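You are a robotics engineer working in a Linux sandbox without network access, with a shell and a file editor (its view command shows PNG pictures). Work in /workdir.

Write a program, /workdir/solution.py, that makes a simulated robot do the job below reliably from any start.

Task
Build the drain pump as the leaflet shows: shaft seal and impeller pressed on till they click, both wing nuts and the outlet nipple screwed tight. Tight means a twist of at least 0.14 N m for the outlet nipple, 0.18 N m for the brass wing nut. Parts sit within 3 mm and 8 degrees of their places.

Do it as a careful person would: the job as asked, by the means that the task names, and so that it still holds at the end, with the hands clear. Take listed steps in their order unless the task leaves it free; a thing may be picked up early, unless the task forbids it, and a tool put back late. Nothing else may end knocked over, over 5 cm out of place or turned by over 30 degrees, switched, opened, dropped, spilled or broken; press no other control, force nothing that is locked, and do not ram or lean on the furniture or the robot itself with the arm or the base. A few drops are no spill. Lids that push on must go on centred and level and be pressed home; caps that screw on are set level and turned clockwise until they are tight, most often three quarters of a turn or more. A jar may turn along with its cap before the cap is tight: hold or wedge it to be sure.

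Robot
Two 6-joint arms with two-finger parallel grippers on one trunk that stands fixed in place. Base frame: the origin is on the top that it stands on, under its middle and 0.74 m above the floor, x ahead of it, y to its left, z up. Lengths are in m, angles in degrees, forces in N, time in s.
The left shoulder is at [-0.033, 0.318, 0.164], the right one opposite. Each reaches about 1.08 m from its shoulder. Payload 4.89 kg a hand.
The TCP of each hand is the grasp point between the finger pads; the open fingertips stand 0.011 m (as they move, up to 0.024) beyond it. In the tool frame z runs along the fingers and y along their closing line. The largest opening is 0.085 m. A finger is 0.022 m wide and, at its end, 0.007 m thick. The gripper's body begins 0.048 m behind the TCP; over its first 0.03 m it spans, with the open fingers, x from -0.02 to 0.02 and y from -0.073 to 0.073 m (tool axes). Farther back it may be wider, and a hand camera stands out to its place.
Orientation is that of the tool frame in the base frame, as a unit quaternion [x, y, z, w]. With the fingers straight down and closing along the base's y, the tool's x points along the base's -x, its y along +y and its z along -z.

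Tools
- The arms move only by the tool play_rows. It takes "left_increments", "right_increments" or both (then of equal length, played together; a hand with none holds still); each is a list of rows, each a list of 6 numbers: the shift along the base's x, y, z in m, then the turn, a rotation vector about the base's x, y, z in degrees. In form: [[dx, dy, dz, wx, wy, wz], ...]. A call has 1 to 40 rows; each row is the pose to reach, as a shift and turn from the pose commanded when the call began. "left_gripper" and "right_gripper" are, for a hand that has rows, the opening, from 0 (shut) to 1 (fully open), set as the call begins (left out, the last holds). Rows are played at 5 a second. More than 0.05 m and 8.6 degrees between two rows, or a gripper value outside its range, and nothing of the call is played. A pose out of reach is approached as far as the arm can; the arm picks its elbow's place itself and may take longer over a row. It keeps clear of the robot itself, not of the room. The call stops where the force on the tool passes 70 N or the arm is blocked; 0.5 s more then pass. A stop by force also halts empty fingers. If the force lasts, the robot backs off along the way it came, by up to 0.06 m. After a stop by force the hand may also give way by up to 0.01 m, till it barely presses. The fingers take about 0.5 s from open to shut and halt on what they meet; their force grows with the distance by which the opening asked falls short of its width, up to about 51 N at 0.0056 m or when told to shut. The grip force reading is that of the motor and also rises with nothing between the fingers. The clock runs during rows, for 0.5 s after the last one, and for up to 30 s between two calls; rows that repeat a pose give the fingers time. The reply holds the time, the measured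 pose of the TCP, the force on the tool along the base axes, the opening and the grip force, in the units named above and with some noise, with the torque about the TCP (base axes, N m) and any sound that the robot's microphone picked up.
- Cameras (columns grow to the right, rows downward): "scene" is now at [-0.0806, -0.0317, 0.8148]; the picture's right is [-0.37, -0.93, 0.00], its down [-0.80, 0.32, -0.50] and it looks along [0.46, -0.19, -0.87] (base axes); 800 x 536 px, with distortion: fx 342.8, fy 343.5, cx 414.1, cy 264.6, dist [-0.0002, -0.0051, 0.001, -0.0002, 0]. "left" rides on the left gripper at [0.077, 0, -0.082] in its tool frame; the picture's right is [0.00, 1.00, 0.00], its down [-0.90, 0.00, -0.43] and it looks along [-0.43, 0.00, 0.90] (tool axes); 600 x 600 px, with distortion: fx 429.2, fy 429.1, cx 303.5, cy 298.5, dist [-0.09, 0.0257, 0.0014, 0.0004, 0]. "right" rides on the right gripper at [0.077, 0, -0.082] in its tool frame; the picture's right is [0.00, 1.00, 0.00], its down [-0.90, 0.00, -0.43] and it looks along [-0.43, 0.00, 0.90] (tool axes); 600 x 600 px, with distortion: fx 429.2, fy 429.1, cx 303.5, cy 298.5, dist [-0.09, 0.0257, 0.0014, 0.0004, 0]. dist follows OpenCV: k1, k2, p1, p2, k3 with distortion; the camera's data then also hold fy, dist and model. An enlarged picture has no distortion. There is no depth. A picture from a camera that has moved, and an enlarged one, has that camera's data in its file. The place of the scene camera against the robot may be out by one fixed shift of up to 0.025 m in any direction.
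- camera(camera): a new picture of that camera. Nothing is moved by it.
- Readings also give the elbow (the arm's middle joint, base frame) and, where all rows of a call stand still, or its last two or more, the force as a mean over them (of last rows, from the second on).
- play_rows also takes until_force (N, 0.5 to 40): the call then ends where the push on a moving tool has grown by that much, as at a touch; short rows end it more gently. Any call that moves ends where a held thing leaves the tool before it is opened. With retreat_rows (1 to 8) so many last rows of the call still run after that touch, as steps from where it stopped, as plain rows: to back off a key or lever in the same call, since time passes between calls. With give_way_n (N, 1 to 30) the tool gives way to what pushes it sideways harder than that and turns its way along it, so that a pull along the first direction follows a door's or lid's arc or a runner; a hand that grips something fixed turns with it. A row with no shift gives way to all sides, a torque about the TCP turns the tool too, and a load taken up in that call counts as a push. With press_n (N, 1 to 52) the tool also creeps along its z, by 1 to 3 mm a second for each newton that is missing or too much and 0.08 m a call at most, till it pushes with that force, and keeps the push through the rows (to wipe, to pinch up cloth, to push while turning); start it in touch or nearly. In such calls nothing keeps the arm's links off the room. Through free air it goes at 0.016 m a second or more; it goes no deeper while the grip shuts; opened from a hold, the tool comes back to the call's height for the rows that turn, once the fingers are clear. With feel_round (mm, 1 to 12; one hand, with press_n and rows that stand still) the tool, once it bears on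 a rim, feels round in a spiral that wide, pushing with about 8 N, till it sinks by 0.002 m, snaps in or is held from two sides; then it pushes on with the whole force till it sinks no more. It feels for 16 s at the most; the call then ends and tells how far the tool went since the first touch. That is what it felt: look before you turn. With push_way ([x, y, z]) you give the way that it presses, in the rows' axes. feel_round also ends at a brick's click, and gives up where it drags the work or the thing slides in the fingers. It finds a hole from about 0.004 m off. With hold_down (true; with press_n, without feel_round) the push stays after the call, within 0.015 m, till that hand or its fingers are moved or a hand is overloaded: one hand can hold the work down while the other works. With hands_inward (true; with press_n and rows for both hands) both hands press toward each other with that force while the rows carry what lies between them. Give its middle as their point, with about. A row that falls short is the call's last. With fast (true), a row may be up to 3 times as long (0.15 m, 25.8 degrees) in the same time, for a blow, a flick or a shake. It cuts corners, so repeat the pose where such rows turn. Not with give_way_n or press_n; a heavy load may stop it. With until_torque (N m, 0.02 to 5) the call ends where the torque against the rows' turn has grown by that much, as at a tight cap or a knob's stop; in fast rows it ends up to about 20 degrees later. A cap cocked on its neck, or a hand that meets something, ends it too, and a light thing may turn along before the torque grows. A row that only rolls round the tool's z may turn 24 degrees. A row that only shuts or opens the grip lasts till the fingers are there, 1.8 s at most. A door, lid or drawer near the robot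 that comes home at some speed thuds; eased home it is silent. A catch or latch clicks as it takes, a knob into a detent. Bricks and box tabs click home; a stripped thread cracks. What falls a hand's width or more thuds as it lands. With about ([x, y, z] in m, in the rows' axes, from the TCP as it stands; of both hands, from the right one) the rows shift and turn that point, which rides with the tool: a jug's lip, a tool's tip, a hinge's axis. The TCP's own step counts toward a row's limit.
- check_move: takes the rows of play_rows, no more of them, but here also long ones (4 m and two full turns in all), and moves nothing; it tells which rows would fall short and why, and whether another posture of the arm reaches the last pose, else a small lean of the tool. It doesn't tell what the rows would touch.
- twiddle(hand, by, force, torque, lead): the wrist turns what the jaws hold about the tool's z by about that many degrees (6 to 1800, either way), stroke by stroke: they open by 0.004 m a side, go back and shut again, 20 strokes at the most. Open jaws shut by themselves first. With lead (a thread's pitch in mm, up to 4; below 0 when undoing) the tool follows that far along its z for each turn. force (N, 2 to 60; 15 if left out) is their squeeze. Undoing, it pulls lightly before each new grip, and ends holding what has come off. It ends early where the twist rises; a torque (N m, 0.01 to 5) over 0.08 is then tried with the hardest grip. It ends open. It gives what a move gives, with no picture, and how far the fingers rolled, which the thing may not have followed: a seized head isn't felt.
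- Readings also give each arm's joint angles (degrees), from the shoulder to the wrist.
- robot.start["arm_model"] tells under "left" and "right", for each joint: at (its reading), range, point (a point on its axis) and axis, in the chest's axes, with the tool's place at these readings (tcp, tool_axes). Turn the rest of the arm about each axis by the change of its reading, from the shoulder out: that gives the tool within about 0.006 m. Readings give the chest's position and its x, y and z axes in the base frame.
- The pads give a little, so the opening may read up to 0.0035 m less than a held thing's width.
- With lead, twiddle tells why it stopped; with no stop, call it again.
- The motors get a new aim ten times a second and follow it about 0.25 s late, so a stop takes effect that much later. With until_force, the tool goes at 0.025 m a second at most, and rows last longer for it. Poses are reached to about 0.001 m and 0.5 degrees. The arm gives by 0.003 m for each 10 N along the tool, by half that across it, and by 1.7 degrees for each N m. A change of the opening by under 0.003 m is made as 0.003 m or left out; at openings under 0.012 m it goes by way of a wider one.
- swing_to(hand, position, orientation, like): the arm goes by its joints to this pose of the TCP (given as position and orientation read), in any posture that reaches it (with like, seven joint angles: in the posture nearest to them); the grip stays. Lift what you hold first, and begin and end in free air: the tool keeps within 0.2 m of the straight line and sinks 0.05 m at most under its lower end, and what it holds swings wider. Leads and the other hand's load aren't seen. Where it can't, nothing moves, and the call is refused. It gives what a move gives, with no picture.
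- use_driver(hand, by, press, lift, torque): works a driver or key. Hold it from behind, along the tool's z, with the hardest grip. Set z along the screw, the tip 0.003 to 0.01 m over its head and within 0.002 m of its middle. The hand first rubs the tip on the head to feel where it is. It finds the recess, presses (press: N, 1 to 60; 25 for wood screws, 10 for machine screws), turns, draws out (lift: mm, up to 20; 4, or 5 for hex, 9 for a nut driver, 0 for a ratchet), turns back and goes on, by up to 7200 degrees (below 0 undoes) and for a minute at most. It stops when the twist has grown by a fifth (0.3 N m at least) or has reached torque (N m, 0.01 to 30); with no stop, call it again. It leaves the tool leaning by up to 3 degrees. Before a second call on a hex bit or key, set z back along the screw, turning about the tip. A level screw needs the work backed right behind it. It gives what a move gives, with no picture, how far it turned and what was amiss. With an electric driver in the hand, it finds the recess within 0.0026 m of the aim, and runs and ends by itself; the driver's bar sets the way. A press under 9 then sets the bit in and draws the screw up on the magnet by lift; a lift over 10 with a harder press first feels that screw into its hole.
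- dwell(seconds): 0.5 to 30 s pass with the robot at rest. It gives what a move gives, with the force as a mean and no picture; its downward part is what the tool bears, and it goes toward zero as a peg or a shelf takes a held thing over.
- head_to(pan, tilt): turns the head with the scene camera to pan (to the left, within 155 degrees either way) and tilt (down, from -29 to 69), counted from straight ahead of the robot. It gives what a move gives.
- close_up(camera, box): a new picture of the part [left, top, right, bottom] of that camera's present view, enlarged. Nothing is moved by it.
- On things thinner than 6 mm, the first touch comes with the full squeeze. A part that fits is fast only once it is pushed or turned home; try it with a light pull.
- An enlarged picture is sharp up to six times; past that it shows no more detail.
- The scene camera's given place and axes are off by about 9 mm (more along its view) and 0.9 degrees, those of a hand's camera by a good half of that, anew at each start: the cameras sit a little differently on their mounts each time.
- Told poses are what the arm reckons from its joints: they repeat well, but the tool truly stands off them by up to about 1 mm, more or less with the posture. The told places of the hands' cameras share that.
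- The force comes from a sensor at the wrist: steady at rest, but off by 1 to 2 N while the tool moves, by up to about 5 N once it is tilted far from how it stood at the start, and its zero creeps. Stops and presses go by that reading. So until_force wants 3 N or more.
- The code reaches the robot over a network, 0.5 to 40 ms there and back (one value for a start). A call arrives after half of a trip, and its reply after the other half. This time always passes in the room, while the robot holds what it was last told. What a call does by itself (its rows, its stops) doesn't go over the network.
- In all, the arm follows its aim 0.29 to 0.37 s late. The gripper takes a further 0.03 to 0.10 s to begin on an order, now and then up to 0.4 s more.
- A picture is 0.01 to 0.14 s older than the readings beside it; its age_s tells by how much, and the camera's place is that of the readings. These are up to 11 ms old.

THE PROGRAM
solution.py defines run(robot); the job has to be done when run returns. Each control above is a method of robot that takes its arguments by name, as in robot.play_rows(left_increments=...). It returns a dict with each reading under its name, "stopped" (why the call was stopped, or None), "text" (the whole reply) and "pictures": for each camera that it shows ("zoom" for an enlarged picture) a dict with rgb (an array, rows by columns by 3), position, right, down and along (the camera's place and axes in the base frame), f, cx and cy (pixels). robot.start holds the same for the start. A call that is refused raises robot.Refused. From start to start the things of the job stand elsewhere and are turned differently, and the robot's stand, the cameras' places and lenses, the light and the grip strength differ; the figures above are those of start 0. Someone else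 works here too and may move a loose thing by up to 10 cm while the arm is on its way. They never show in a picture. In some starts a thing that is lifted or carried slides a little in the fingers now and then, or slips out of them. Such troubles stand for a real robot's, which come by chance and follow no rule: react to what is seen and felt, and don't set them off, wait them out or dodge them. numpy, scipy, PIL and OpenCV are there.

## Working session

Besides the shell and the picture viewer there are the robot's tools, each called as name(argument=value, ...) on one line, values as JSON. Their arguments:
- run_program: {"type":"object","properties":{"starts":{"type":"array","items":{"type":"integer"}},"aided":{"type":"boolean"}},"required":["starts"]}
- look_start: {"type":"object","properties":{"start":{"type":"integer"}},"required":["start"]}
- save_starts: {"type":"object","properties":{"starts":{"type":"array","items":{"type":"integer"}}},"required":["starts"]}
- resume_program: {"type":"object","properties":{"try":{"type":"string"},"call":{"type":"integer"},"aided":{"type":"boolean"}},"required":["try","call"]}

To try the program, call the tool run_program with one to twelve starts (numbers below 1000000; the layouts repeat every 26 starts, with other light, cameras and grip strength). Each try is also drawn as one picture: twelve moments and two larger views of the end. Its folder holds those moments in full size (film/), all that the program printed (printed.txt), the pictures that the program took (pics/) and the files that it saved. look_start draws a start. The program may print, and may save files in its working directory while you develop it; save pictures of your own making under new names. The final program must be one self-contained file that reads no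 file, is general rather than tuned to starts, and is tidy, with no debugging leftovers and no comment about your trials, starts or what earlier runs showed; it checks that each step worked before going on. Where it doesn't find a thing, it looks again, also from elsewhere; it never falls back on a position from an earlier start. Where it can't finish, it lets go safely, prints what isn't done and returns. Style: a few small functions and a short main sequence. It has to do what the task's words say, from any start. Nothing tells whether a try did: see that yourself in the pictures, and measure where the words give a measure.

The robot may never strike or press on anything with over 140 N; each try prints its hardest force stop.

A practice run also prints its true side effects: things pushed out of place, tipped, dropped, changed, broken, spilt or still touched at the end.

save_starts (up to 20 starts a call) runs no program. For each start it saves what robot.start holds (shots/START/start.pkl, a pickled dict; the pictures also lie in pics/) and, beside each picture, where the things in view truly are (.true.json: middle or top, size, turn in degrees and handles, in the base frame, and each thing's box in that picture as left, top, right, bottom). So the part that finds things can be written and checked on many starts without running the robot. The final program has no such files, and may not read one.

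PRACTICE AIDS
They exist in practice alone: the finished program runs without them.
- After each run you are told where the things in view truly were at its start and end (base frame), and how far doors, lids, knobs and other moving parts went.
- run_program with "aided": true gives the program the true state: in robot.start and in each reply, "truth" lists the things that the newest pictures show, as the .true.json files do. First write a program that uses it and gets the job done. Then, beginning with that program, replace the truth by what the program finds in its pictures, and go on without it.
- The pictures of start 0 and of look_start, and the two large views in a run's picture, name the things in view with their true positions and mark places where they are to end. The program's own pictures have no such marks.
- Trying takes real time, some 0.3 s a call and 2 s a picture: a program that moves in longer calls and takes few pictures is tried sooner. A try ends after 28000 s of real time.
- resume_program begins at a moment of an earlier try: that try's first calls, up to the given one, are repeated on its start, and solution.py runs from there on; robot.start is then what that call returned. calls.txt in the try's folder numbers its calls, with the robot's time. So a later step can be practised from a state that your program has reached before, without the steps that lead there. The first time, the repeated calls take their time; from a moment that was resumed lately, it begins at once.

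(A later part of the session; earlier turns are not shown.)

```bash
cd /workdir; cat src/e_arm.py src/f_plan.py
```

```text
# ---------------------------------------------------------------- driving an arm

class Arm:
    def __init__(self, robot, hand):
        self.robot, self.hand, self.reply = robot, hand, robot.start
        self.mount, self.calibrated, self.clicks = np.zeros(6), False, 0
        self.held, self.hold, self.asked = None, None, OPEN
        self.first_turn, self.missed = self.joints[0], []

    def reading(self, name):
        return np.array(self.reply[f'{self.hand}_{name}'])

    @property
    def pose(self):
        return frame(self.reading('position'), Rotation.from_quat(self.reading('orientation')).as_rotvec(degrees=True))

    @property
    def joints(self):
        return np.delete(self.reading('joint angles'), 2)

    @property
    def width(self):
        return float(self.reading('width'))

    @property
    def holding(self):
        """Whether the held thing still keeps the fingers apart."""
        return self.held is not None and self.width > self.asked + 0.8 * MM

    @property
    def load(self):
        return NOTHING if self.held is None else self.held.at(self.hold).balls

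    @property
    def balls(self):
        return body(self.hand, self.joints, self.width, self.load)[0]

    def play(self, rows, width=None, **options):
        """Plays rows; tells why they were stopped, if they were."""
        options[f'{self.hand}_increments'], carried = np.asarray(rows, float).tolist(), self.holding
        if width is not None:
            self.asked = float(np.clip(width, 0, OPEN))
            options[f'{self.hand}_gripper'] = self.asked / OPEN
        self.reply = self.robot.play_rows(**options)
        self.clicks += bool(re.search('heard:.*(snap|click)', self.reply['text']))
        if carried:
            self.held.pose = self.pose @ self.hold
        return self.reply['stopped']

    def grip(self, width):
        self.play(np.zeros((3, 6)), width)

    def shift(self, row, step=0.02, **options):
        """Goes straight by a shift and turn, in rows of the given length."""
        count = min(int(max(norm(row[:3]) / step, norm(row[3:]) / 7)) + 1, 39)
        return self.play(np.minimum(np.arange(1, count + 2) / count, 1)[:, None] * row, **options)

    def lift(self, height, step=0.02, **options):
        return self.shift(np.array([0, 0, height, 0, 0, 0]), step, **options)

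    def line(self, goal, step=0.02, **options):
        return self.shift(difference(self.pose, goal), step, **options)

    def follow(self, path, width=None):
        """Goes through rows of joint angles that lie close together."""
        tools = links(self.hand, path)[-1]
        steps = np.array([difference(a, b) for a, b in zip(tools, tools[1:])])
        effort = np.r_[0, np.cumsum(np.max([norm(steps[:, :3], axis=1) / 0.038, norm(steps[:, 3:], axis=1) / 7,
                                            abs(np.diff(path, axis=0))[:, :3].max(1) / 5], 0))]
        marks = np.linspace(0, effort[-1], int(effort[-1]) + 2)[1:]
        rows = links(self.hand, np.transpose([np.interp([*marks, marks[-1]], effort, angles) for angles in path.T]))[-1]
        for chunk in np.array_split(rows, len(rows) // 24 + 1):
            if self.play(difference(self.pose, chunk), width) or not alike(self.pose, chunk[-1], 0.01, 5):
                reached = norm(difference(self.pose, rows) / (0.038, 0.038, 0.038, 7, 7, 7), axis=1).argmin()
                self.missed.append(rows[-1])
                self.line(rows[reached])
                self.play(difference(self.pose, rows[reached::-1][:4]))
                raise Trouble(f'the {self.hand} arm was held up on its way')

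    def expect(self, goal):
        """Checks that the tool got to a pose, and notes it if not."""
        if not alike(self.pose, goal, 0.004, 3):
            self.missed.append(goal)
            raise Trouble(f'the {self.hand} hand did not get where it should')

    def zoom(self, point=None, radius=None):
        """A picture from the hand's camera, enlarged to a radius round a point if one is given."""
        box = np.array([0, 0, 600, 600])
        if point is not None:
            offset = carry(inv(self.pose), point) - CAMERA
            depth = offset @ SIGHT
            pixel = 300 + 429 * np.array([offset[1], offset @ np.cross(SIGHT, (0, 1, 0))]) / depth
            half = np.clip(429 * radius / depth, 55, 300)
            middle = np.clip(pixel, half, 600 - half)
            box = np.r_[middle - half, middle + half]
        return self.robot.close_up(camera=self.hand, box=[int(b) for b in box])['pictures']['zoom']

# ---------------------------------------------------------------- keeping clear of everything

TRANSIT, SHOULDER_MARGIN, ROOMY, TIGHT = 0.2, 0.028, 0.03, 0.015
CHANCE = np.random.default_rng(0)
HEAD_DOUBT, HAND_DOUBT, CLOSE_DOUBT = 0.05, 0.012, 0.002
GROUND = np.array(list(itertools.product(np.arange(-0.4, 0.9, 0.03), np.arange(-0.9, 0.9, 0.03), [0])))


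class Bench:
    """The two arms, the margin that they keep to the robot's own parts, and what is known of the things on the table."""

    def __init__(self, robot):
        self.robot, self.builder, self.helper = robot, Arm(robot, 'right'), Arm(robot, 'left')
        self.things, self.pump, self.screws, self.ground, self.hint = [], None, {}, None, None
        self.loose = {name: kind.count for name, kind in KINDS.items()}
        self.glances, self.margin = np.zeros(len(GROUND)), ROOMY

    def other(self, arm):
        return self.helper if arm is self.builder else self.builder

    def named(self, name):
        return [thing for thing in self.things if thing.name == name]

    def in_front(self, points):
        """Which points lie on the stretch of table that the leaflet faces, where the work is laid out."""
        across, ahead = carry(inv(self.named('leaflet')[0].pose), points).T[:2]
        return (abs(across - 0.05) < 0.58) & (abs(ahead + 0.24) < 0.36) & ((abs(across) > 0.2) | (ahead < -0.05))

    def look(self, arm, point=None, radius=None):
        balls = np.vstack([MAST, arm.balls[:FIRST_WRIST], self.other(arm).balls])
        return View(arm.zoom(point, radius), arm.mount, balls, arm.pose, arm.width)

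    def look_at(self, arm, thing, margin):
        view = self.look(arm, thing.middle, thing.shape.radius + margin)
        view.screens = [other for other in self.things if other is not thing]
        return view

    def supposing(self, thing, *moved):
        """The bench as it would be with a thing taken away, or moved."""
        future = copy.copy(self)
        future.things = [other for other in self.things if other is not thing] + list(moved)
        future.loose = {**self.loose, thing.name: len(future.named(thing.name))}
        return future


def thing_gaps(thing, balls):
    """The gap between each ball and a thing, whose solids count as reaching down to the table."""
    x, y, half_x, half_y, r, _, top = thing.shape.solids.T
    u, v, w = np.moveaxis(carry(inv(thing.pose), balls[..., :3]), -1, 0)[..., None]
    flat = np.hypot(np.maximum(abs(u - x) - half_x, 0), np.maximum(abs(v - y) - half_y, 0)) - r - thing.doubt
    return np.hypot(np.maximum(flat, 0), np.maximum(w - top, 0)).min(-1) - balls[..., 3]


def ball_gaps(balls, others):
    """The gap between each ball and the nearest of the others."""
    gaps = cdist(balls.reshape(-1, 4)[:, :3], others[:, :3]) - others[:, 3]
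    return gaps.min(1).reshape(balls.shape[:-1]) - balls[..., 3]


def leeway(bench, balls, spare=()):
    """The room that each ball of an arm has beyond its margin to the mast, its own arm, the table and the things.

    The pads and the load may touch the things in spare."""
    index, heights = np.arange(balls.shape[1]), balls[..., 2] - balls[..., 3]
    gaps = ball_gaps(balls, MAST) - np.where(index < FIRST_CAMERA, bench.margin - 0.012, 0.008)
    outer, inner = balls[:, FIRST_WRIST:, None], balls[:, None, :FIRST_ELBOW]
    own = norm(outer[..., :3] - inner[..., :3], axis=3) - outer[..., 3] - inner[..., 3] - bench.margin
    gaps[:, FIRST_WRIST:] = np.minimum(gaps[:, FIRST_WRIST:], own.min(2))
    low = (index >= FIRST_SHOULDER) & ((index < FIRST_PAD) | (index < FIRST_LOAD) & (heights < -MM))
    gaps[low] = np.minimum(gaps, heights)[low]
    margins = np.select([index < FIRST_UPPER, index < FIRST_PAD, index < FIRST_LOAD], [SHOULDER_MARGIN, 0.005, MM], 0.005)
    for thing in bench.things:
        part = slice(FIRST_SHOULDER, FIRST_PAD if thing in spare else None)
        gaps[:, part] = np.minimum(gaps[:, part], thing_gaps(thing, balls[:, part]) - margins[part])
    return gaps


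def between(start, goal):
    return np.linspace(start, goal, int((abs(goal - start) / (1.5, 1.5, 1.5, 3, 3, 5)).max()) + 2)


def shortest(nodes, free):
    """The shortest way from the first row of joint angles to the second, over others, along free legs; or None."""
    costs, checked = cdist(*[nodes * (1, 1, 1, 0.5, 0.5, 0.5)] * 2, 'chebyshev') + 5, set()
    for _ in range(150):
        lengths, before = dijkstra(costs, indices=1, return_predecessors=True)
        if np.isinf(lengths[0]):
            break
        legs = [(0, before[0])]
        while legs[-1][1] != 1:
            legs.append((legs[-1][1], before[legs[-1][1]]))
        for i, j in sorted(set(legs) - checked):
            if not free(between(nodes[i], nodes[j])).all():
                costs[i, j] = costs[j, i] = np.inf
                break
            checked.add((i, j))
        else:
            return np.vstack([between(nodes[i], nodes[j]) for i, j in legs])
    return None


def route(bench, arm, goal, width):
    """Rows of joint angles that lead an arm to a goal at transit height or above, clear of everything."""
    start, other = arm.joints, bench.other(arm).balls

    def room(joints):
        balls = body(arm.hand, joints, width, arm.load)
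        gaps = np.minimum(leeway(bench, balls), ball_gaps(balls, other) - ROOMY)
        side, _, link, _, wrist, tool = links(arm.hand, joints)
        ahead = HANDED[arm.hand] * dot(wrist + WRIST * link - SHOULDER[arm.hand], np.cross(side, UP))
        return np.c_[gaps, tool[:, 2, 3] - TRANSIT + 0.01, ahead - 0.125]

    at_ends, ends = room([start, goal]).min(0), links(arm.hand, [start, goal])[-1]
    raised = joints_for(arm.hand, [rise(up) @ end for end in ends for up in (0.07, 0.15, 0.23)])
    upright_ones = [posture(turn, roll, radius, height) for turn in (start[0], goal[0]) for roll in (start[5], goal[5])
                    for radius, height in ((0.27, 0.3), (0.3, 0.42), (0.38, 0.25), (0.45, 0.42), (0.55, 0.3), (0.65, 0.42))]
    for count, spare in ((0, 0.02), (12, 0.015), (12, 0.005), (30, 0)):
        least = np.minimum(at_ends - 4 * MM, spare).clip(np.minimum(at_ends, 0)) - MM
        scattered = np.repeat([start, goal], count, 0) + CHANCE.normal(0, (12, 15, 15, 20, 15, 25), (2 * count, 6))
        nodes = np.vstack([start, goal, raised, upright_ones, np.clip(scattered, *LIMITS.T)])
        path = shortest(nodes[(room(nodes) > least).all(1)], lambda joints: room(joints) > least)
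        if path is not None:
            return path
    arm.missed.append(ends[1])
    raise Trouble(f'the {arm.hand} arm has no free way')


def backed(pose, height=TRANSIT):
    """A tool pose drawn back along the fingers till it is at least so high."""
    return pose @ rise(max(height - pose[2, 3], 0) / pose[2, 2])


def travel(bench, arm, goal, width=None):
    """Takes the tool to a pose: back to transit height, across, and in along the fingers."""
    step = difference(arm.pose, goal)
    if norm(step[:2]) > 0.02 or norm(step[3:]) > 20 or abs(joints_for(arm.hand, goal)[0, 5] - arm.joints[5]) > 30:
        if arm.pose[2, 3] < TRANSIT - 0.005 and arm.line(backed(arm.pose), 0.03):
            raise Trouble(f'the {arm.hand} hand was stopped on its way up')
        way_in = joints_for(arm.hand, [backed(goal, height) for height in np.linspace(TRANSIT, 0, 21)])
        arm.follow(np.vstack([route(bench, arm, way_in[0], width or arm.width), way_in]), width)
    elif arm.line(goal, 0.03, width=width):
        raise Trouble(f'the {arm.hand} hand met something')
    arm.expect(goal)


def turn_range(bench, arm):
    """How far an arm may turn on its foot. Its shoulder, which sweeps low, keeps off the tall things;
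    the builder's stands still till the motor is located, and the helper stays over the table."""
    now = arm.joints[0]
    if arm is bench.builder and bench.loose['motor'] > sum(thing.doubt < HEAD_DOUBT for thing in bench.named('motor')):
        return now - 2, now + 2
    low, high = LIMITS[0] if arm is bench.builder else (min(arm.first_turn, -30), 130)
    turns = now + np.arange(-330, 331, 2)
    shoulders = body(arm.hand, np.outer(turns, np.eye(6)[0]))[:, FIRST_SHOULDER:FIRST_UPPER]
    for thing in bench.named('motor') + bench.named('leaflet'):
        gaps = thing_gaps(thing, shoulders).min(1)
        blocked = turns[gaps < min(SHOULDER_MARGIN, gaps[len(turns) // 2])]
        low, high = max([low, *blocked[blocked < now] + 2]), min([high, *blocked[blocked > now] - 2])
    return low, high


def waiting_places(bench, arm):
    """Joint angles at which an arm may wait, with their costs: as it stands, or drawn in and turned aside."""
    now, (low, high) = arm.joints[0], turn_range(bench, arm)
    turns = np.unique(np.clip(np.r_[now, -150:151:15], low, high))
    joints = np.array([posture(turn, 0, 0.33, 0.42) for turn in turns])
    balls = body(arm.hand, joints, arm.width, arm.load)
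    clear = leeway(bench, balls)[:, FIRST_UPPER + 2:].min(1) > 0
    clear &= ball_gaps(balls, bench.other(arm).balls).min(1) > ROOMY
    outward = np.maximum(min(arm.first_turn, -75) - turns, 0)
    return [(0.0, arm.joints), *zip((0.3 + abs(turns - now) / 300 + outward / 40)[clear], joints[clear])]


class Plan(NamedTuple):
    cost: float
    arm: Arm
    poses: np.ndarray
    wait: np.ndarray


def choose(bench, arm, options, costs=0, width=OPEN, load=NOTHING, spare=()):
    """The cheapest option (a row of tool poses) that an arm can take, with the other arm's waiting place; or None."""
    options, other = np.array(options), bench.other(arm)
    joints = joints_for(arm.hand, options).reshape(len(options), -1, 6)
    costs = costs + (abs(joints[:, 0] - arm.joints) / (200, 200, 200, 400, 400, 400)).max(1) + 0 * joints.sum((1, 2))
    costs += 5 * sum(alike(pose, options[:, -1], 0.1, 20) for pose in arm.missed)
    low, high = turn_range(bench, arm)
    costs[((joints[..., 0] < low) | (joints[..., 0] > high)).any(1)] = np.nan
    order, places = np.argsort(costs)[:np.isfinite(costs).sum()], None
    for batch in (order[k:k + 36] for k in range(0, len(order), 36)):
        balls = body(arm.hand, joints[batch].reshape(-1, 6), width, load)
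        room = leeway(bench, balls, spare).reshape(len(batch), -1).min(1)
        if room.max() < 0:
            continue
        batch, balls, room = batch[room >= 0], balls.reshape(len(batch), -1, 4)[room >= 0], room[room >= 0]
        places, plans = places or waiting_places(bench, other), []
        for cost, wait in places:
            there = body(other.hand, wait, other.width, other.load)[0]
            inner, outer = (ball_gaps(balls, part).min(1) - bench.margin for part in np.split(there, [FIRST_UPPER + 4]))
            tight = np.interp(np.minimum(room, inner), (0, 0.015, 0.06), (1.2, 0.3, 0)) + 8 * np.maximum(0.15 - outer, 0)
            totals = np.where(np.minimum(inner, outer) > 0, costs[batch] + cost + tight, np.inf)
            index = batch[totals.argmin()]
            in_the_way = ball_gaps(body(arm.hand, np.linspace(arm.joints, joints[index, 0], 10)), there).min() < TIGHT
            plans.append(Plan(totals.min() + 0.8 * in_the_way, arm, options[index], wait))
        best = min(plans, key=lambda plan: plan.cost)
        if np.isfinite(best.cost):
            return best
    return None


def make_way(bench, plan):
    """Sends the other arm to the plan's waiting place."""
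    other = bench.other(plan.arm)
    if abs(plan.wait - other.joints).max() > 1:
        travel(bench, other, links(other.hand, plan.wait)[-1][0])


def wake(arm):
    """Lifts a hand over everything, and unfolds an arm that stands bent over backward."""
    if arm.lift(0.39 - arm.pose[2, 3]):
        raise Trouble(f'the {arm.hand} hand could not rise')
    if not abs(joints_for(arm.hand, arm.pose)[0] - arm.joints).max() < 5:
        joints = posture(arm.joints[0], arm.joints[5], 0.25, 0.42)
        pose = links(arm.hand, joints)[-1][0]
        arm.reply = arm.robot.swing_to(hand=arm.hand, position=pose[:3, 3].tolist(), like=np.insert(joints, 2, 0).tolist(),
                                       orientation=Rotation.from_matrix(pose[:3, :3]).as_quat().tolist())
```

```bash
cd /workdir; cat src/g_find.py src/h_hand.py
```

```text
# ---------------------------------------------------------------- finding the things

def enter(bench, found):
    """Notes a thing that was seen, unless it is known better already."""
    known = [thing for thing in bench.named(found.name) if thing is not bench.pump or found.kind is thing.kind]
    near = min(known, key=lambda thing: apart(thing.pose, found.pose), default=None)
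    if near and apart(near.pose, found.pose) < 0.025 + 1.5 * abs(near.doubt - found.doubt):
        better = (found.doubt, -found.score) < (near.doubt, -near.score)
    elif len(known) < bench.loose[found.name]:
        return bench.things.append(found)
    else:
        near = min(known, key=lambda thing: thing.score, default=None)
        better = near and found.score > near.score and found.doubt <= near.doubt
    if better:
        near.pose, near.doubt, near.score = found.pose, found.doubt, found.score


def notice(bench, view, doubt):
    """Notes all the things that a wide view shows."""
    eye = view.camera[:3, 3]
    shown = view.shows(GROUND) & (norm(GROUND - eye, axis=1) < 1.45 * eye[2]) & bench.in_front(GROUND)
    bench.glances += shown * (1 if doubt < HEAD_DOUBT else 0.2)
    if shown.sum() < 10:
        return
    area = np.array([GROUND[shown].min(0) - 0.03, GROUND[shown].max(0) + 0.03])[:, :2]
    for kind in KINDS.values():
        if kind.name == 'motor' and bench.pump:
            kind = bench.pump.kind
        if not (kind.circles and bench.loose[kind.name]):
            continue
        for thing in sightings(view, kind, area):
            foot = np.r_[thing.pose[:3, 3], 0]
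            free = kind.name in ('ring', 'ball') or all(thing_gaps(other, foot) > 0 for other in view.screens)
            if free and bench.in_front(foot[:3]):
                view.screens.append(thing.at(thing.pose))
                thing.doubt = doubt if norm(foot[:3] - eye) < 1.4 * eye[2] else max(doubt, HEAD_DOUBT / 2)
                enter(bench, thing)


def head_view(bench, box):
    balls = np.vstack([MAST, bench.builder.balls, bench.helper.balls])
    return View(bench.robot.close_up(camera='scene', box=box)['pictures']['zoom'], np.zeros(6), balls)


def look_with_head(bench):
    """Turns the head till it sees the leaflet, and searches the table in front of that."""
    for tilt, pan in itertools.product((69, 55), (-20, 150, 60, -110)):
        bench.robot.head_to(pan=pan, tilt=tilt)
        leaflet = leaflet_in(head_view(bench, [0, 0, 800, 536]))
        if leaflet:
            break
    else:
        raise Trouble('found no leaflet')
    leaflet.doubt = HEAD_DOUBT
    bench.hint = carry(leaflet.pose, np.array([0, -0.3, 0]))
    enter(bench, leaflet)
    for x, y in itertools.product((110, 360), (70, 276)):
        view = head_view(bench, [x, y, x + 330, y + 260])
        view.screens = [Thing(leaflet.kind, leaflet.pose)]
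        notice(bench, view, HEAD_DOUBT)


def look_with_hand(bench, arm):
    """Searches what a hand's camera shows."""
    view = bench.look(arm)
    for known in bench.named('leaflet'):
        leaflet = known.doubt > HAND_DOUBT and len(view.outline(known)[0]) > 60 and leaflet_in(view, known)
        if leaflet:
            known.pose, known.doubt = leaflet.pose, HAND_DOUBT
        view.screens.append(Thing(known.kind, known.pose))
    notice(bench, view, HAND_DOUBT)


def viewpoint(bench, arm, thing, distance, avoid=()):
    """A plan to point a hand's camera at a thing, from another side than the poses in avoid."""
    yaws = [yaw for yaw in range(0, 360, 15)
            if all(norm(difference(pose, spin(yaw) @ DOWN)[3:]) > 65 for pose in avoid)]
    tilts, aim = (0, 15, -15, 30, -28), frame(-CAMERA - SIGHT * distance)
    options = [frame(thing.middle) @ spin(yaw) @ DOWN @ frame(turn=(0, -tilt, 0)) @ aim for yaw in yaws for tilt in tilts]
    sight = np.pad(CAMERA + np.arange(0.05, distance - 0.06, 0.02)[:, None] * SIGHT, ((0, 0), (0, 1)))
    return yaws and choose(bench, arm, [[backed(pose), pose] for pose in options], np.tile(np.abs(tilts), len(yaws)) / 30,
                           arm.width if arm.held else OPEN, np.vstack([sight, arm.load]), [thing])


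def go(bench, plan, pose, width=None):
    make_way(bench, plan)
    travel(bench, plan.arm, pose, None if plan.arm.held else width)


def visit(bench, thing):
    """Searches round a thing's supposed place with the hand that gets there best."""
    for distance in (0.42, 0.33, 0.5):
        plans = [viewpoint(bench, arm, thing, distance) for arm in (bench.builder, bench.helper)]
        plans = [(plan.cost + (plan.arm is bench.helper), k) + (plan,) for k, plan in enumerate(plans) if plan]
        if plans:
            plan = min(plans)[-1]
            with contextlib.suppress(Trouble):
                go(bench, plan, plan.poses[-1], OPEN)
            return look_with_hand(bench, plan.arm)


def survey(bench, names, looks=30):
    """Looks about, first near the bench's hint, till the parts named are found and have been seen from a hand."""
    for _ in range(looks):
        vague = sorted((t for t in bench.things if t.doubt > HAND_DOUBT), key=lambda t: t.name not in ('motor', 'leaflet'))
        if vague and bench.named('motor'):
            visit(bench, vague[0])
            if vague[0].doubt > HAND_DOUBT and vague[0].name == 'leaflet':
                vague[0].doubt = HAND_DOUBT
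            elif vague[0].doubt > HAND_DOUBT:
                bench.things.remove(vague[0])
        elif any(len(bench.named(name)) < bench.loose[name] for name in names):
            open_ground = bench.in_front(GROUND) & (cdist(GROUND[:, :2], FEET).min(1) > 0.09)
            spot = GROUND[np.where(open_ground, bench.glances + norm(GROUND - bench.hint, axis=1), np.inf).argmin()]
            visit(bench, Thing(KINDS['ball'], frame(spot)))
            bench.glances += 0.5 * (norm(GROUND - spot, axis=1) < 0.07)
        else:
            return


def lose(bench, thing):
    """Forgets where a thing was; the next search begins there."""
    if thing in bench.things:
        bench.things.remove(thing)
    bench.glances[:], bench.hint = 0, thing.pose[:3, 3] * (1, 1, 0)


# ---------------------------------------------------------------- measuring from close by

FINE = (2, 1.5, 1, 0.7, 0.5, 0.4)
RAISED, LEANING = (0.02, 0.02, 0.02, 0, 0, 20), (0.02, 0.02, 0.02, 20, 20, 20)


def fitted(views, thing, reach, turns, freedom=STANDING, reaches=FINE):
    """A twin of a thing, fitted to the views within reach of its supposed place and scored by the share that matches."""
    view, trials = views[-1], [thing.at(thing.pose), thing.at(thing.pose)]
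    slide(view, trials[0], reach, turns, blur=max(round(MM * view.f / norm(thing.middle - view.camera[:3, 3])), 1.5))
    for trial in trials:
        trial.score = fit(views, trial, reaches, freedom)
    return max(trials, key=lambda trial: trial.score)


def accept(thing, twin):
    if twin.score > 0.42:
        thing.pose, thing.doubt = twin.pose, CLOSE_DOUBT
    return twin.score > 0.42


def track(views, thing, reach, turns=(0,), freedom=STANDING):
    """Measures a thing that lies within reach of its supposed place; tells whether it is there."""
    return accept(thing, fitted(views, thing, reach, turns, freedom))


def locate(views, thing, reach, turns=(0,)):
    """Like track, for a loose thing: if it matches badly as standing, it may lie on another one, level or leaning."""
    view = views[-1]
    ray, count = view.camera[:3, 3] - thing.middle, len(view.outline(thing)[0]) + 1

    def guess(height):
        return thing.at(frame(ray / ray[2] * (height - thing.pose[2, 3])) @ upright(thing.pose))

    trials = [fitted(views, guess(height), reach, turns) for height in {0, thing.kind.floor}]
    if max(trial.score for trial in trials) < 0.68 and thing.name != 'motor':
        for height, (freedom, handicap) in itertools.product((0, 7, 13, 19), ((RAISED, 0.08), (LEANING, 0.16))):
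            trial = fitted(views, guess(height * MM), reach, turns, freedom, (5, 4, 3, 2, 2) + FINE)
            trial.score = trial.score * min(len(view.outline(trial)[0]) / count, 1) - handicap
            if -2 * MM < trial.pose[2, 3] < 0.03 and tinted(view, trial):
                trials.append(trial)
    return accept(thing, max(trials, key=lambda trial: trial.score))


def align(views, thing):
    """Finds the views' mount, and the place of the thing that they show; gives the share of edges that then match."""
    points, start, seen = thing.shape.edges[::8, :3], thing.pose, []
    for view in views:
        trial = thing.at(start)
        matches(view, trial, 0.03, (-4, 0, 4))
        seen.append(view.project(carry(trial.pose, points)))

    def misses(x):
        views[0].mount[:], thing.pose = x[:6] * (MM, MM, MM, 0.1, 0.1, 0.1), displaced(start, np.r_[x[6:8] * MM, 0, 0, 0, x[8]])
        return np.r_[np.ravel([view.project(carry(thing.pose, points)) for view in views] - np.array(seen)) / 20, x[:6] / 6]

    misses(least_squares(misses, np.zeros(9)).x)
    return fit(views, thing, (4, 3, 2, 1.5, 1, 1, 0.7, 0.5, 0.5), STANDING, (0.01, 0.01, 0.01, 1, 1, 1))


def viewpoints(bench, arm, thing):
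    """Plans, one at a time, to see a thing from four sides."""
    poses = []
    for distance in (0.26, 0.2, 0.26, 0.2):
        plan = viewpoint(bench, arm, thing, distance, poses) or viewpoint(bench, arm, thing, 0.32, poses)
        if plan:
            poses.append(plan.poses[-1])
            yield plan


def calibrate(bench, arm):
    """Finds how a hand's camera sits on its mount, by looking at one thing from several sides."""
    for thing in (thing for name in ('motor', 'housing', 'board', 'impeller', 'nipple') for thing in bench.named(name)):
        if len(list(viewpoints(bench, arm, thing))) < 3:
            continue
        views, trial = [], thing.at(thing.pose)
        for plan in viewpoints(bench, arm, thing):
            go(bench, plan, plan.poses[-1], OPEN)
            views.append(bench.look_at(arm, thing, 0.025))
        arm.calibrated = len(views) > 2 and align(views, trial) > 0.55
        if arm.calibrated:
            thing.pose, thing.doubt = trial.pose, CLOSE_DOUBT
            return
        arm.mount[:] = 0
    raise Trouble(f'the {arm.hand} camera could not be set right')


def measure_hold(bench, arm):
    """Measures how the held thing sits in the fingers; tells whether it is seen there."""
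    thing, axes = arm.held, arm.pose[:3, :3]
    views = [bench.look(arm, thing.middle, thing.shape.radius + 0.008)]
    for drop, reaches in ((0, FINE), (3, (3,) + FINE), (7, (3,) + FINE), (11, (3,) + FINE)):
        trial = thing.at(rise(-drop * MM) @ thing.pose)
        if fit(views, trial, reaches, (0.0015, 0.0007, 0.003, 2, 5, 4), axes=axes) > 0.5:
            if lean(trial.pose) < 1.5:
                trial.pose = upright(trial.pose)
                fit(views, trial, FINE[-3:], (0.001, 0.001, 0.001, 0, 0, 2))
            thing.pose, arm.hold = trial.pose, inv(arm.pose) @ trial.pose
            return True
    return False


def check_hold(bench, arm, closely=False):
    """Makes sure that the held thing is still there; the limp ring is only felt, the others are measured too."""
    if not arm.holding:
        raise Trouble(f'the {arm.held.name} slipped from the fingers')
    if arm.held.name != 'ring' and not measure_hold(bench, arm) and closely:
        raise Trouble(f'the {arm.held.name} sits askew in the fingers')


# ---------------------------------------------------------------- picking up and setting down

class Grip(NamedTuple):
    """In mm: the fingertips' height over the foot, the width between the pads, the opening on the way in,
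    how much less than the width is asked, and how far the TCP is from the axis. turns: where the pads may lie."""
    tips: float
    width: float
    opening: float
    squeeze: float = 99
    aside: float = 0
    turns: tuple = tuple(range(0, 360, 15))


GRIPS = {'motor': Grip(66.5, 46.7, 68, turns=(0, 180)), 'seal': Grip(3.3, 20, 34, squeeze=3.5),
         'impeller': Grip(1, 41.6, 56, turns=tuple(range(30, 360, 60))), 'ring': Grip(1.5, 6.7, 14, aside=25.5),
         'housing': Grip(36, 30.1, 46), 'nut': Grip(2, 14.4, 28, turns=(0, 180, 15, -15, 165, 195)),
         'ball': Grip(1, 16, 30), 'nipple': Grip(18, 17.8, 32)}
UPRIGHT, TILTS = (0,), (0, 12, -12, 24, -24, 35, -35, 45, -45)


def grasp(grip, turn=0, tilt=0):
    """The tool's pose on a part; tilted, it leans about the closing line with its lower corner kept at height."""
    return (spin(turn) @ frame((0, grip.aside * MM, (grip.tips + 6 * abs(np.sin(np.radians(tilt)))) * MM)) @ DOWN
            @ frame(turn=(0, tilt, 0)) @ frame((5 * MM * np.sign(tilt), 0, -fingertips(grip.width * MM))))


def grasp_plan(bench, arm, thing, tilts, roughly=False):
    """A plan to grasp a thing; roughly, the small things round it are left out till they are seen from close by."""
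    grip, ways = GRIPS[thing.name], list(itertools.product(GRIPS[thing.name].turns, tilts))
    grasps = np.array([grasp(grip, turn, tilt) for turn, tilt in ways])
    costs = np.array([abs(tilt) / 20 + (thing.name in ('nut', 'ring') and turn % 180 > 0) for turn, tilt in ways])
    if thing.name == 'ring' and bench.named('board'):
        grasps = spin(heading(bench.named('board')[0].pose) - heading(thing.pose) + 90) @ grasps
    if thing.name == 'housing' and bench.pump and arm is bench.builder:
        costs += np.nan_to_num(abs(joints_for(arm.hand, bench.pump.pose @ rise(0.08) @ grasps)[:, 5]) / 200, nan=9)
    foot = np.r_[thing.pose[:3, 3], 0]
    spare = [other for other in bench.things if other is thing or other.name == 'board' and thing_gaps(other, foot) < 0.012
             or roughly and other.doubt > CLOSE_DOUBT and other.name != 'leaflet']
    options = [[backed(pose), pose] for pose in thing.pose @ grasps]
    sight = np.pad(np.linspace(CAMERA, (0, 0, 0), 8), ((0, 0), (0, 1)))
    plans = (choose(bench, arm, options, costs, grip.opening * MM, load, spare) for load in (sight, NOTHING))
    return next(filter(None, plans), None)


def look_over(bench, plan, thing):
    """Hovers over a thing and measures it and its neighbours; gives the view of it."""
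    arm, period = plan.arm, thing.kind.period
    go(bench, plan, plan.poses[-1] @ rise(-0.09), GRIPS[thing.name].opening * MM)
    wide = bench.look(arm)
    for other in bench.things:
        if other.doubt > CLOSE_DOUBT and other.name not in ('leaflet', thing.name) and apart(other.pose, thing.pose) < 0.15:
            track([wide], other, 0.015, (-5, 0, 5))
    view = bench.look_at(arm, thing, 0.025)
    if not locate([view], thing, 0.022, range(0, period or 1, 5)):
        lose(bench, thing)
        raise Trouble(f'the {thing.name} was not where it had been seen')
    return view


def reach_round(arm, thing, goal):
    """Lowers the open fingers round a thing, feeling for anything in their way."""
    last = np.r_[3 * MM * goal[:3, 2], 0, 0, 0]
    if arm.line(goal @ rise(-3 * MM), 0.005, until_force=8) or arm.shift(last):
        raise Trouble(f'the fingers met something at the {thing.name}')
    arm.expect(goal)


def reach_deeper(arm):
    """Draws the finger inside the ring off the rail that it lies on, and goes down as far as there is room; gives how far."""
    arm.shift(np.r_[-5 * MM * arm.pose[:3, 1], 0, 0, 0])
    height = arm.pose[2, 3]
    arm.lift(-7 * MM, 0.0025, until_force=4)
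    return height - arm.pose[2, 3]


def take(bench, plan, thing, tilts):
    """Picks a thing up after a look from above and one from just over it."""
    arm, grip = plan.arm, GRIPS[thing.name]
    views = [look_over(bench, plan, thing)]
    plan = grasp_plan(bench, arm, thing, tilts)
    if not plan:
        raise Trouble(f'there is no room for the fingers round the {thing.name}')
    on_thing = inv(thing.pose) @ plan.poses[-1]
    over = (thing.shape.solids[:, 6].max() + (9 - grip.tips) * MM) / -on_thing[2, 2]
    go(bench, plan, plan.poses[-1] @ rise(-over), grip.opening * MM)
    views.append(bench.look_at(arm, thing, 0.01))
    if not locate(views, thing, 0.004):
        raise Trouble(f'the {thing.name} was not under the hand')
    reach_round(arm, thing, thing.pose @ on_thing)
    if thing.name == 'ring':
        on_thing = rise(-reach_deeper(arm)) @ on_thing
    arm.grip((grip.width - grip.squeeze) * MM)
    if abs(arm.width - grip.width * MM) > 3.5 * MM:
        arm.grip(grip.opening * MM)
        raise Trouble(f'the fingers missed the {thing.name}')
    bench.things.remove(thing)
    bench.loose[thing.name] -= 1
    arm.held, arm.hold = thing, inv(on_thing)
    arm.line(arm.pose @ rise(-0.05), 0.01)
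    check_hold(bench, arm)


def release(arm):
    """Opens the fingers and draws them back; gives the thing that they held."""
    thing, arm.held = arm.held, None
    arm.grip(GRIPS[thing.name].opening * MM)
    arm.line(arm.pose @ rise(-0.05), 0.012)
    return thing


def lower(arm, height, force=5):
    """Lowers the held thing till it bears on something, to 3 mm under a height at most."""
    return arm.lift(height - 3 * MM - arm.held.pose[2, 3], 0.0025, until_force=force)


def free_spots(bench, thing):
    """Poses on the table where a thing has room, first those that are roomy, near and handy for the builder."""
    others = [other for other in bench.things if other is not thing]
    turns = (0, 45, -45, 90) if thing.name == 'motor' else (0,)
    spots = np.array([frame(place) @ spin(heading(thing.pose) + turn) for place in bench.ground for turn in turns])
    edges = np.vstack([np.zeros(3), thing.shape.edges[::6, :3]]) * (1, 1, 0)
    balls = np.pad(edges @ spots[:, :3, :3].transpose(0, 2, 1) + spots[:, None, :3, 3], ((0, 0), (0, 0), (0, 1)))
    room = np.min([ball_gaps(balls, np.c_[FEET, (0, 0, 0), (0.12, 0.11, 0.11)])]
                  + [thing_gaps(other, balls) - 0.03 * (other is bench.pump) for other in others], axis=(0, 2))
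    reach = norm(spots[:, :2, 3] - SHOULDER['right'][:2], axis=1)
    costs = (60 * np.maximum(abs(reach - 0.46) - 0.17, 0) + 40 * np.maximum(0.06 - room, 0)
             + 2 * norm(spots[:, :3, 3] - thing.pose[:3, 3], axis=1) + np.tile(np.abs(turns), len(bench.ground)) / 200)
    return spots[room > 0.008][np.argsort(costs[room > 0.008])]


def landings(bench, arm, thing, hold):
    """Plans to set a thing down on the free spots that an arm reaches, the best first."""
    turns = np.array([spin(turn) for turn in range(0, 360, 180 if thing.name == 'motor' else 30)]) @ inv(hold)
    for spot in free_spots(bench, thing):
        if np.isfinite(joints_for(arm.hand, spot @ turns)).any():
            plan = choose(bench.supposing(thing), arm, [[backed(pose), pose] for pose in rise(0.007) @ spot @ turns], 0,
                          GRIPS[thing.name].opening * MM, thing.at(hold).balls)
            if plan:
                yield plan


def suits(bench, thing):
    """Whether the builder can work on a thing where it stands: grasp a part upright, turn its hand over the motor."""
    if thing.name != 'motor':
        return grasp_plan(bench, bench.builder, thing, UPRIGHT, roughly=True) is not None
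    pump = thing.at(thing.pose)
    pump.shape = FINISHED
    places = [thing.pose @ frame((x * MM, y * MM, 0.15)) for x, y in ((0, 0), (-STUD, 0), (STUD, 0), (0, OUTLET))]
    poses = np.array([place @ spin(turn) @ DOWN for place in places for turn in range(0, 360, 30)])
    rolls = joints_for('right', poses)[:, 5]
    return (norm(thing.pose[:2, 3] - SHOULDER['right'][:2]) > 0.255 and np.isnan(rolls).sum() <= len(places)
            and choose(bench.supposing(thing, pump), bench.builder, [poses[np.isfinite(rolls)]], 0, 0.04, spare=[pump]) is not None)


def landing(bench, arm, thing, hold):
    """The best plan to set a thing down, and whether the builder can then work on it."""
    first = None
    for plan in itertools.islice(landings(bench, arm, thing, hold), 12):
        moved, first = thing.at(on_table(plan.poses[-1] @ hold)), first or plan
        if suits(bench.supposing(thing, moved), moved):
            return plan, True
    return first, False


def set_down(bench, arm):
    """Sets what a hand holds on a free spot of the table."""
    plan, _ = landing(bench, arm, arm.held, arm.hold)
    if not plan:
        raise Trouble(f'there is no free spot for the {arm.held.name}')
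    spot = on_table(plan.poses[-1] @ arm.hold)
    go(bench, plan, rise(0.02) @ plan.poses[-1])
    check_hold(bench, arm)
    arm.line(rise(0.012) @ spot @ inv(arm.hold))
    lower(arm, -4 * MM)
    thing = release(arm)
    thing.pose = on_table(thing.pose)
    bench.things.append(thing)
    bench.loose[thing.name] += 1


def mover(bench, thing, tilts):
    """A plan to grasp a thing for the hand that can then set it down best; or None."""
    choices = []
    for arm in (bench.builder, bench.helper):
        plan = grasp_plan(bench, arm, thing, tilts, roughly=True)
        end, good = landing(bench, arm, thing, inv(plan.poses[-1]) @ thing.pose) if plan else (None, False)
        if end:
            choices.append((not good, plan.cost + (arm is bench.helper), len(choices), plan))
    return min(choices)[-1] if choices else None


def relocate(bench, thing):
    """Carries a thing to where the builder can work on it, or else nearer to there."""
    tilts = TILTS[:3] if thing.name == 'motor' else TILTS
    for bench.margin in (ROOMY, TIGHT):
        plan = mover(bench, thing, tilts)
        if plan and plan.arm.calibrated:
            take(bench, plan, thing, tilts)
            return set_down(bench, plan.arm)
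        if plan:
            bench.margin = ROOMY
            return calibrate(bench, plan.arm)
    raise Trouble(f'neither hand can move the {thing.name}')


def make_handy(bench, name):
    """Gives a thing of this name, standing where the builder can work on it."""
    for _ in range(6):
        bench.margin = ROOMY
        survey(bench, [name])
        things = sorted(bench.named(name), key=lambda thing: apart(thing.pose, bench.builder.pose))
        if not things:
            raise Trouble(f'found no {name}')
        handy = next((thing for thing in things if suits(bench, thing)), None)
        if not handy:
            relocate(bench, things[0])
        elif bench.builder.calibrated:
            return handy
        else:
            calibrate(bench, bench.builder)
    raise Trouble(f'the {name} could not be brought within reach')


def fetch(bench, name):
    """Gets a part upright into the builder's hand."""
    part = make_handy(bench, name)
    take(bench, grasp_plan(bench, bench.builder, part, UPRIGHT, roughly=True), part, UPRIGHT)
```

```bash
cd /workdir; cat src/i_build.py
```

```text
# ---------------------------------------------------------------- putting parts on the pump

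SEAL_SEAT, IMPELLER_SEAT, RING_SEAT, HOUSING_SEAT = (0, 0, 71), (0, 0, 83), (0, 0, 65.5), (0, 0, 71.2)
NUT_SEATS, BALL_SEAT, NIPPLE_SEAT = ((-STUD, 0, 102.4), (STUD, 0, 102.4)), (0, OUTLET, 96), (0, OUTLET, 103)
SHAFT_TOP, STUD_TOP, OUTLET_TOP = 93.7, 111, 113.2
ANY_TURN = range(0, 360, 10)


def on_pump(bench, seat, height=None):
    """The pose of a seat (mm in the motor's frame), or of the place at another height over it."""
    return bench.pump.pose @ frame(np.array([*seat[:2], seat[2] if height is None else height]) * MM)


def sees_pump(bench, seat, reach, turns=(0,)):
    """Measures the pump from the builder's hand, most closely round a seat; tells whether it is there."""
    arm = bench.builder
    views = [bench.look(arm, on_pump(bench, seat)[:3, 3], 0.045), bench.look(arm)]
    for view in views:
        view.screens = [arm.held] if arm.held else []
    return track(views, bench.pump, reach, turns)


def hover(bench, seat, hold, turns, roll=None, width=None):
    """Goes high over a seat, with the wrist near a roll if one is given, and finds the pump; gives the turn taken."""
    arm = bench.builder
    for _ in range(3):
        high = on_pump(bench, seat, bench.pump.shape.solids[:, 6].max() / MM + 15)
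        poses = np.array([high @ spin(turn) @ inv(hold) for turn in turns])
        costs = 0 if roll is None else abs(joints_for(arm.hand, poses)[:, 5] - roll) / 10
        plan = choose(bench, arm, [[backed(pose), pose] for pose in poses], costs, width or arm.width, arm.load, [bench.pump])
        if not plan:
            raise Trouble('the hand cannot get over the pump')
        go(bench, plan, plan.poses[-1], width)
        if arm.held:
            check_hold(bench, arm)
        if sees_pump(bench, seat, 0.02, range(-20, 21, 2)):
            return heading(inv(high) @ plan.poses[-1] @ hold)
        lose(bench, bench.pump)
        survey(bench, ['motor'])
        if not bench.named('motor'):
            bench.things.append(bench.pump)
        bench.pump = bench.named('motor')[0]
    raise Trouble('the pump could not be measured')


def line_up(bench, seat, entry, turns=ANY_TURN, roll=None):
    """Brings the held part level over its seat, just above the height at which it first touches."""
    arm = bench.builder
    turn = spin(hover(bench, seat, arm.hold, turns, roll))
    arm.line(on_pump(bench, seat, entry + 8) @ turn @ inv(arm.hold))
    check_hold(bench, arm, closely=True)
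    if not sees_pump(bench, seat, 0.002):
        raise Trouble(f'the {arm.held.name} could not be lined up')
    arm.line(on_pump(bench, seat, entry + 2.5) @ turn @ inv(arm.hold))


def sink(arm, height, force=5):
    """Lowers the held part to rest at a height (mm), feeling round for the hole if it stands on the rim."""
    lower(arm, height * MM, force)
    if arm.held.pose[2, 3] > (height + 6) * MM:
        arm.play(np.zeros((4, 6)), press_n=8, feel_round=3)
        arm.lift(3 * MM)
        lower(arm, height * MM, force)
    if arm.held.pose[2, 3] > (height + 2.5) * MM:
        raise Trouble(f'the {arm.held.name} does not go down to its seat')


def add(bench, part, seat):
    """Makes a part a piece of the pump; one whose turn is not fixed counts as a plain post."""
    pump, kind, shape = bench.pump, part.kind, part.shape
    if kind.period in (60, 180):
        shape = Shape(solids=[post(shape.radius / MM, 0, shape.solids[:, 6].max() / MM)])
    pump.shape = pump.shape.plus(shape, np.array(seat) * MM)
    pump.kind = pump.kind._replace(shape=pump.shape)
    if part.name in ('impeller', 'housing'):
        skin, *circles = ((radius, height + seat[2]) for radius, height in (kind.skin, *kind.circles))
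        pump.kind = pump.kind._replace(circles=circles, skin=skin, tint=kind.tint)


def stand_motor(bench):
    bench.pump = make_handy(bench, 'motor')


def lay_on_shaft(bench, name, seat):
    fetch(bench, name)
    bench.builder.clicks = 0
    line_up(bench, seat, SHAFT_TOP)
    sink(bench.builder, seat[2] + 1)
    add(bench, release(bench.builder), seat)


def press_home(bench, seat, height):
    """Presses on a part of this height (mm) on the shaft, with the fingers astride the shaft, till it clicks."""
    arm, width = bench.builder, 0.009
    tips = inv(rise(fingertips(width)) @ DOWN)
    turn = spin(hover(bench, seat, tips, ANY_TURN, width=width))
    arm.line(on_pump(bench, seat, max(seat[2] + height, SHAFT_TOP) + 6) @ turn @ inv(tips))
    arm.lift((seat[2] + height - 3) * MM - (arm.pose @ tips)[2, 3], 0.0025, until_force=5)
    for force in (25, 38, 52):
        arm.play(np.zeros((8, 6)), press_n=force)
        if arm.clicks:
            break
    arm.lift(0.04)
    if not arm.clicks:
        raise Trouble('there was no click')


def red_on_seat(bench):
    """The share of the ring's seat that the builder's camera sees as red."""
    seat, shares = on_pump(bench, RING_SEAT), []
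    view = bench.look(bench.builder, seat[:3, 3], 0.04)
    view.screens = [bench.pump]
    for radius in (25.4, 28):
        points = carry(seat, rim(radius, 5)[:, :3] * MM)
        red, green, _ = view.colours(points[None])[0].T
        shown = view.shows(points)
        shares.append(np.sum(shown & (2 * np.log(red / green) > 0.4)) / max(shown.sum(), 12))
    return min(shares)


def settle_ring(bench, turn):
    """Centres a ring that hangs askew, from inside and from outside, and presses it down."""
    arm, above = bench.builder, 115
    turn = spin(hover(bench, RING_SEAT, inv(rise(fingertips(0.03)) @ DOWN), (turn, turn + 180), width=0.03))
    for first, then, height in ((12, 35, 97.5), (74, 58.6, 66.5), (50, 50, 69)):
        start = on_pump(bench, RING_SEAT, above) @ turn @ rise(fingertips(then * MM)) @ DOWN
        arm.line(start, width=first * MM)
        arm.lift((height - above) * MM, 0.005, until_force=6)
        arm.grip(then * MM)
        arm.grip(first * MM)
        arm.line(start)
    arm.lift(0.025, width=0.07)


def lay_ring(bench):
    """Lets the ring down over the impeller, held by its wall with the fingers away from the studs, and settles it."""
    arm = bench.builder
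    if not bench.named('ring'):
        hover(bench, RING_SEAT, inv(rise(0.04) @ DOWN), ANY_TURN, width=OPEN)
    if bench.named('ring') or red_on_seat(bench) < 0.1:
        fetch(bench, 'ring')
        level = heading(inv(arm.hold) @ DOWN)
        line_up(bench, RING_SEAT, 103, (-level, 180 - level))
        lower(arm, 0.097, force=4)
        lose(bench, release(arm))
    bench.loose['ring'] = 1
    for turn in (45, 135, 45, 135):
        share = red_on_seat(bench)
        if share > 0.96:
            bench.loose['ring'] = 0
            return add(bench, Thing(KINDS['ring'], frame()), RING_SEAT)
        if share > 0.1:
            settle_ring(bench, turn)
    raise Trouble('the ring does not lie round the boss')


def lay_housing(bench):
    fetch(bench, 'housing')
    line_up(bench, HOUSING_SEAT, STUD_TOP, (0,))
    sink(bench.builder, HOUSING_SEAT[2], force=10)
    add(bench, release(bench.builder), HOUSING_SEAT)


def lay_ball(bench):
    arm = bench.builder
    fetch(bench, 'ball')
    line_up(bench, BALL_SEAT, OUTLET_TOP)
    lower(arm, (OUTLET_TOP - GRIPS['ball'].tips) * MM, force=4)
    ball = release(arm)
    ball.pose = on_pump(bench, BALL_SEAT, BALL_SEAT[2] + 7)
    if not tinted(bench.look(arm, ball.middle, 0.02), ball):
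        raise Trouble('the ball does not lie in the outlet')
    add(bench, ball, BALL_SEAT)


# ---------------------------------------------------------------- screwing

class Thread(NamedTuple):
    """In mm: the heights at which the part first touches and at which it rests on the thread, and the pitch.
    twist (N m) is what it is tightened to, by this grip."""
    entry: float
    start: float
    pitch: float
    twist: float
    grip: Grip


THREADS = {'nut': Thread(STUD_TOP, 108.5, 1, 0.26, Grip(11.2, 2.8, 38)),
           'nipple': Thread(OUTLET_TOP + 1, 114, 4, 0.24, Grip(8, 33.8, 44))}
FIRST_STROKE = 310


def turning(degrees, step, depth=0.0):
    """Rows that turn the tool clockwise by so much, at a depth under where it stands."""
    angles = np.linspace(0, degrees, int(np.ceil(abs(degrees) / step)) + 1)[1:]
    return np.c_[np.zeros((len(angles), 2)), 0 * angles - depth, np.zeros((len(angles), 2)), -angles]


def upward_force(arm):
    arm.play(np.zeros((3, 6)))
    return arm.reading('wrist_force')[2]


def start_thread(bench, name, seat):
    """Sets a part on its thread and turns it till a light pull shows that it has caught."""
    arm, thread = bench.builder, THREADS[name]
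    fetch(bench, name)
    line_up(bench, seat, thread.entry, roll=-160)
    free = upward_force(arm)
    sink(arm, thread.start)
    rows = turning(FIRST_STROKE, 8.2, 2 * MM)
    rows[:, 2] += rows[:, 5] / 360 * (thread.pitch + 0.7) * MM
    arm.play(np.vstack([(0, 0, -2 * MM, 0, 0, 0), rows]), about=(arm.held.pose - arm.pose)[:3, 3].tolist())
    for _ in range(4):
        arm.lift(2.5 * MM)
        pull = free - upward_force(arm)
        if pull > 3:
            break
    else:
        raise Trouble(f'the {name} did not catch its thread')
    arm.lift(-0.3 * MM * pull)
    part = release(arm)
    part.turned = FIRST_STROKE
    bench.screws[seat] = part
    add(bench, part, seat)


def get_round(bench, seat):
    """Puts the open fingers round the part on a thread, with room for the wrist to turn."""
    arm, part = bench.builder, bench.screws[seat]
    grip = THREADS[part.name].grip
    turns = heading(inv(bench.pump.pose) @ part.pose) + np.arange(0, 360, part.kind.period or 15)
    turn = hover(bench, seat, inv(grasp(grip)), turns, -110, grip.opening * MM)
    part.pose = on_pump(bench, seat, part.pose[2, 3] / MM) @ spin(turn)
    views = [bench.look(arm, part.middle, 0.03)]
    if not track(views, part, 0.001, range(-36, 37, 3), (0.0003, 0.0003, 0.002, 0, 0, 10)):
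        raise Trouble(f'the {part.name} is not on its thread')
    turn = heading(inv(bench.pump.pose) @ part.pose) if part.kind.period else turn
    reach_round(arm, part, on_pump(bench, seat, part.pose[2, 3] / MM) @ spin(turn) @ grasp(grip))
    return part


def let_go_of(arm, part):
    grip = THREADS[part.name].grip
    part.pose = arm.pose @ inv(grasp(grip))
    arm.grip(grip.opening * MM)
    arm.lift(0.045)


def run_down(bench, seat, degrees):
    """Spins a part down its thread by half turns, till it has turned so far in all or begins to resist."""
    arm, lean_on = bench.builder, 4 * MM
    part = get_round(bench, seat)
    thread = THREADS[part.name]
    while True:
        by, before = min(degrees - part.turned, 180), arm.pose
        end = (0, 0, -thread.pitch * MM * by / 360, 0, 0, -by)
        rows = np.vstack([np.zeros((3, 6)), (0, 0, -lean_on, 0, 0, 0), turning(by, 22.5, lean_on), end, end])
        stopped = arm.play(rows, 0, until_torque=0.2)
        part.turned += (heading(before) - heading(arm.pose) + 90) % 360 - 90
        if stopped or part.turned > degrees - 10:
            return let_go_of(arm, part)
        arm.play(np.vstack([np.zeros((3, 6)), turning(-180, 22.5)]), thread.grip.opening * MM)


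def tighten(bench, seat, most):
    """Turns a part on, by so many degrees at most, leaning on it so that the pump stays; tells whether it is tight."""
    arm, lean_on = bench.builder, 7 * MM
    part = get_round(bench, seat)
    target, turned, twist = THREADS[part.name].twist, 0, 0.0
    upward_force(arm)
    free = arm.reading('ft_torque')[2]
    arm.grip(0)
    arm.lift(-lean_on)
    while twist < target and turned < most:
        step = np.clip(90 * (target - twist), 4, 20) if turned else 4
        rows = turning(step, 10)
        arm.play(np.vstack([rows, rows[-1], rows[-1]]))
        turned, twist = turned + step, arm.reading('ft_torque')[2] - free
    arm.play([(0, 0, 0, 0, 0, 2 * twist)] * 2)
    arm.lift(lean_on)
    let_go_of(arm, part)
    return twist >= target


def tighten_nuts(bench):
    """Tightens the nuts by turns, so that the housing stays level, till each is tight after the other."""
    tight = []
    for seat in NUT_SEATS[::-1] * 8:
        tight.append(tighten(bench, seat, 120))
        if tight[-3:] == [True] * 3:
            return
    raise Trouble('the wing nuts do not get tight')


def tighten_nipple(bench):
    if not any(tighten(bench, NIPPLE_SEAT, 200) for _ in range(4)):
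        raise Trouble('the nipple does not get tight')


# ---------------------------------------------------------------- the job

def raise_hands(bench):
    for arm in (bench.builder, bench.helper):
        wake(arm)


def find_parts(bench):
    """Finds the parts, and notes the area of the table that they and the robot stand on."""
    look_with_head(bench)
    for arm in (bench.builder, bench.helper):
        look_with_hand(bench, arm)
    survey(bench, GRIPS, looks=14)
    survey(bench, ['motor'])
    feet = [thing.balls[thing.balls[:, 2] < 0.02, :2] for thing in bench.things]
    sides = ConvexHull(np.vstack([FEET, *feet])).equations
    bench.ground = GROUND[(GROUND[:, :2] @ sides[:, :2].T + sides[:, 2] < -0.02).all(1)]


def free_hands(bench):
    """Draws the hands back; what they still hold is set down, what they lost is to be searched for."""
    for arm in (bench.builder, bench.helper):
        arm.line(backed(arm.pose), 0.012)
        if arm.holding:
            set_down(bench, arm)
        elif arm.held:
            bench.loose[arm.held.name] += 1
            lose(bench, release(arm))


def recover(bench):
    """Gets ready to try a step again; a pump that is still open is stood ready anew."""
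    free_hands(bench)
    if bench.pump and bench.loose['ring']:
        stand_motor(bench)


def withdraw(bench):
    """Ends with the hands empty, if they can be emptied, and high."""
    for _ in range(2):
        with contextlib.suppress(Trouble):
            free_hands(bench)
    for arm in (bench.builder, bench.helper):
        arm.lift(max(0.3 - arm.pose[2, 3], 0))


def attempt(bench, step, *details):
    """Does a step, trying again where it goes wrong."""
    for tries in range(8):
        try:
            if tries:
                recover(bench)
            return step(bench, *details)
        except Trouble as trouble:
            last = trouble
    raise last


STEPS = (('raise the hands', raise_hands),
         ('find the parts', find_parts),
         ('stand the motor ready', stand_motor),
         ('put the seal on', lay_on_shaft, 'seal', SEAL_SEAT),
         ('press the seal home', press_home, SEAL_SEAT, 12),
         ('put the impeller on', lay_on_shaft, 'impeller', IMPELLER_SEAT),
         ('press the impeller home', press_home, IMPELLER_SEAT, 13),
         ('lay the ring round the boss', lay_ring),
         ('put the housing on', lay_housing),
         ('start the first wing nut', start_thread, 'nut', NUT_SEATS[0]),
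         ('run the first wing nut down', run_down, NUT_SEATS[0], 1870),
         ('start the second wing nut', start_thread, 'nut', NUT_SEATS[1]),
         ('run the second wing nut down', run_down, NUT_SEATS[1], 1870),
         ('tighten the wing nuts', tighten_nuts),
         ('put the ball in', lay_ball),
         ('start the nipple', start_thread, 'nipple', NIPPLE_SEAT),
         ('run the nipple down', run_down, NIPPLE_SEAT, 800),
         ('tighten the nipple', tighten_nipple))


def run(robot):
    bench, steps = Bench(robot), list(STEPS)
    try:
        while steps:
            attempt(bench, *steps[0][1:])
            steps.pop(0)
    except (Trouble, robot.Refused) as trouble:
        print(f'Gave up: {trouble}. Not done: {"; ".join(step[0] for step in steps)}.')
    withdraw(bench)
```

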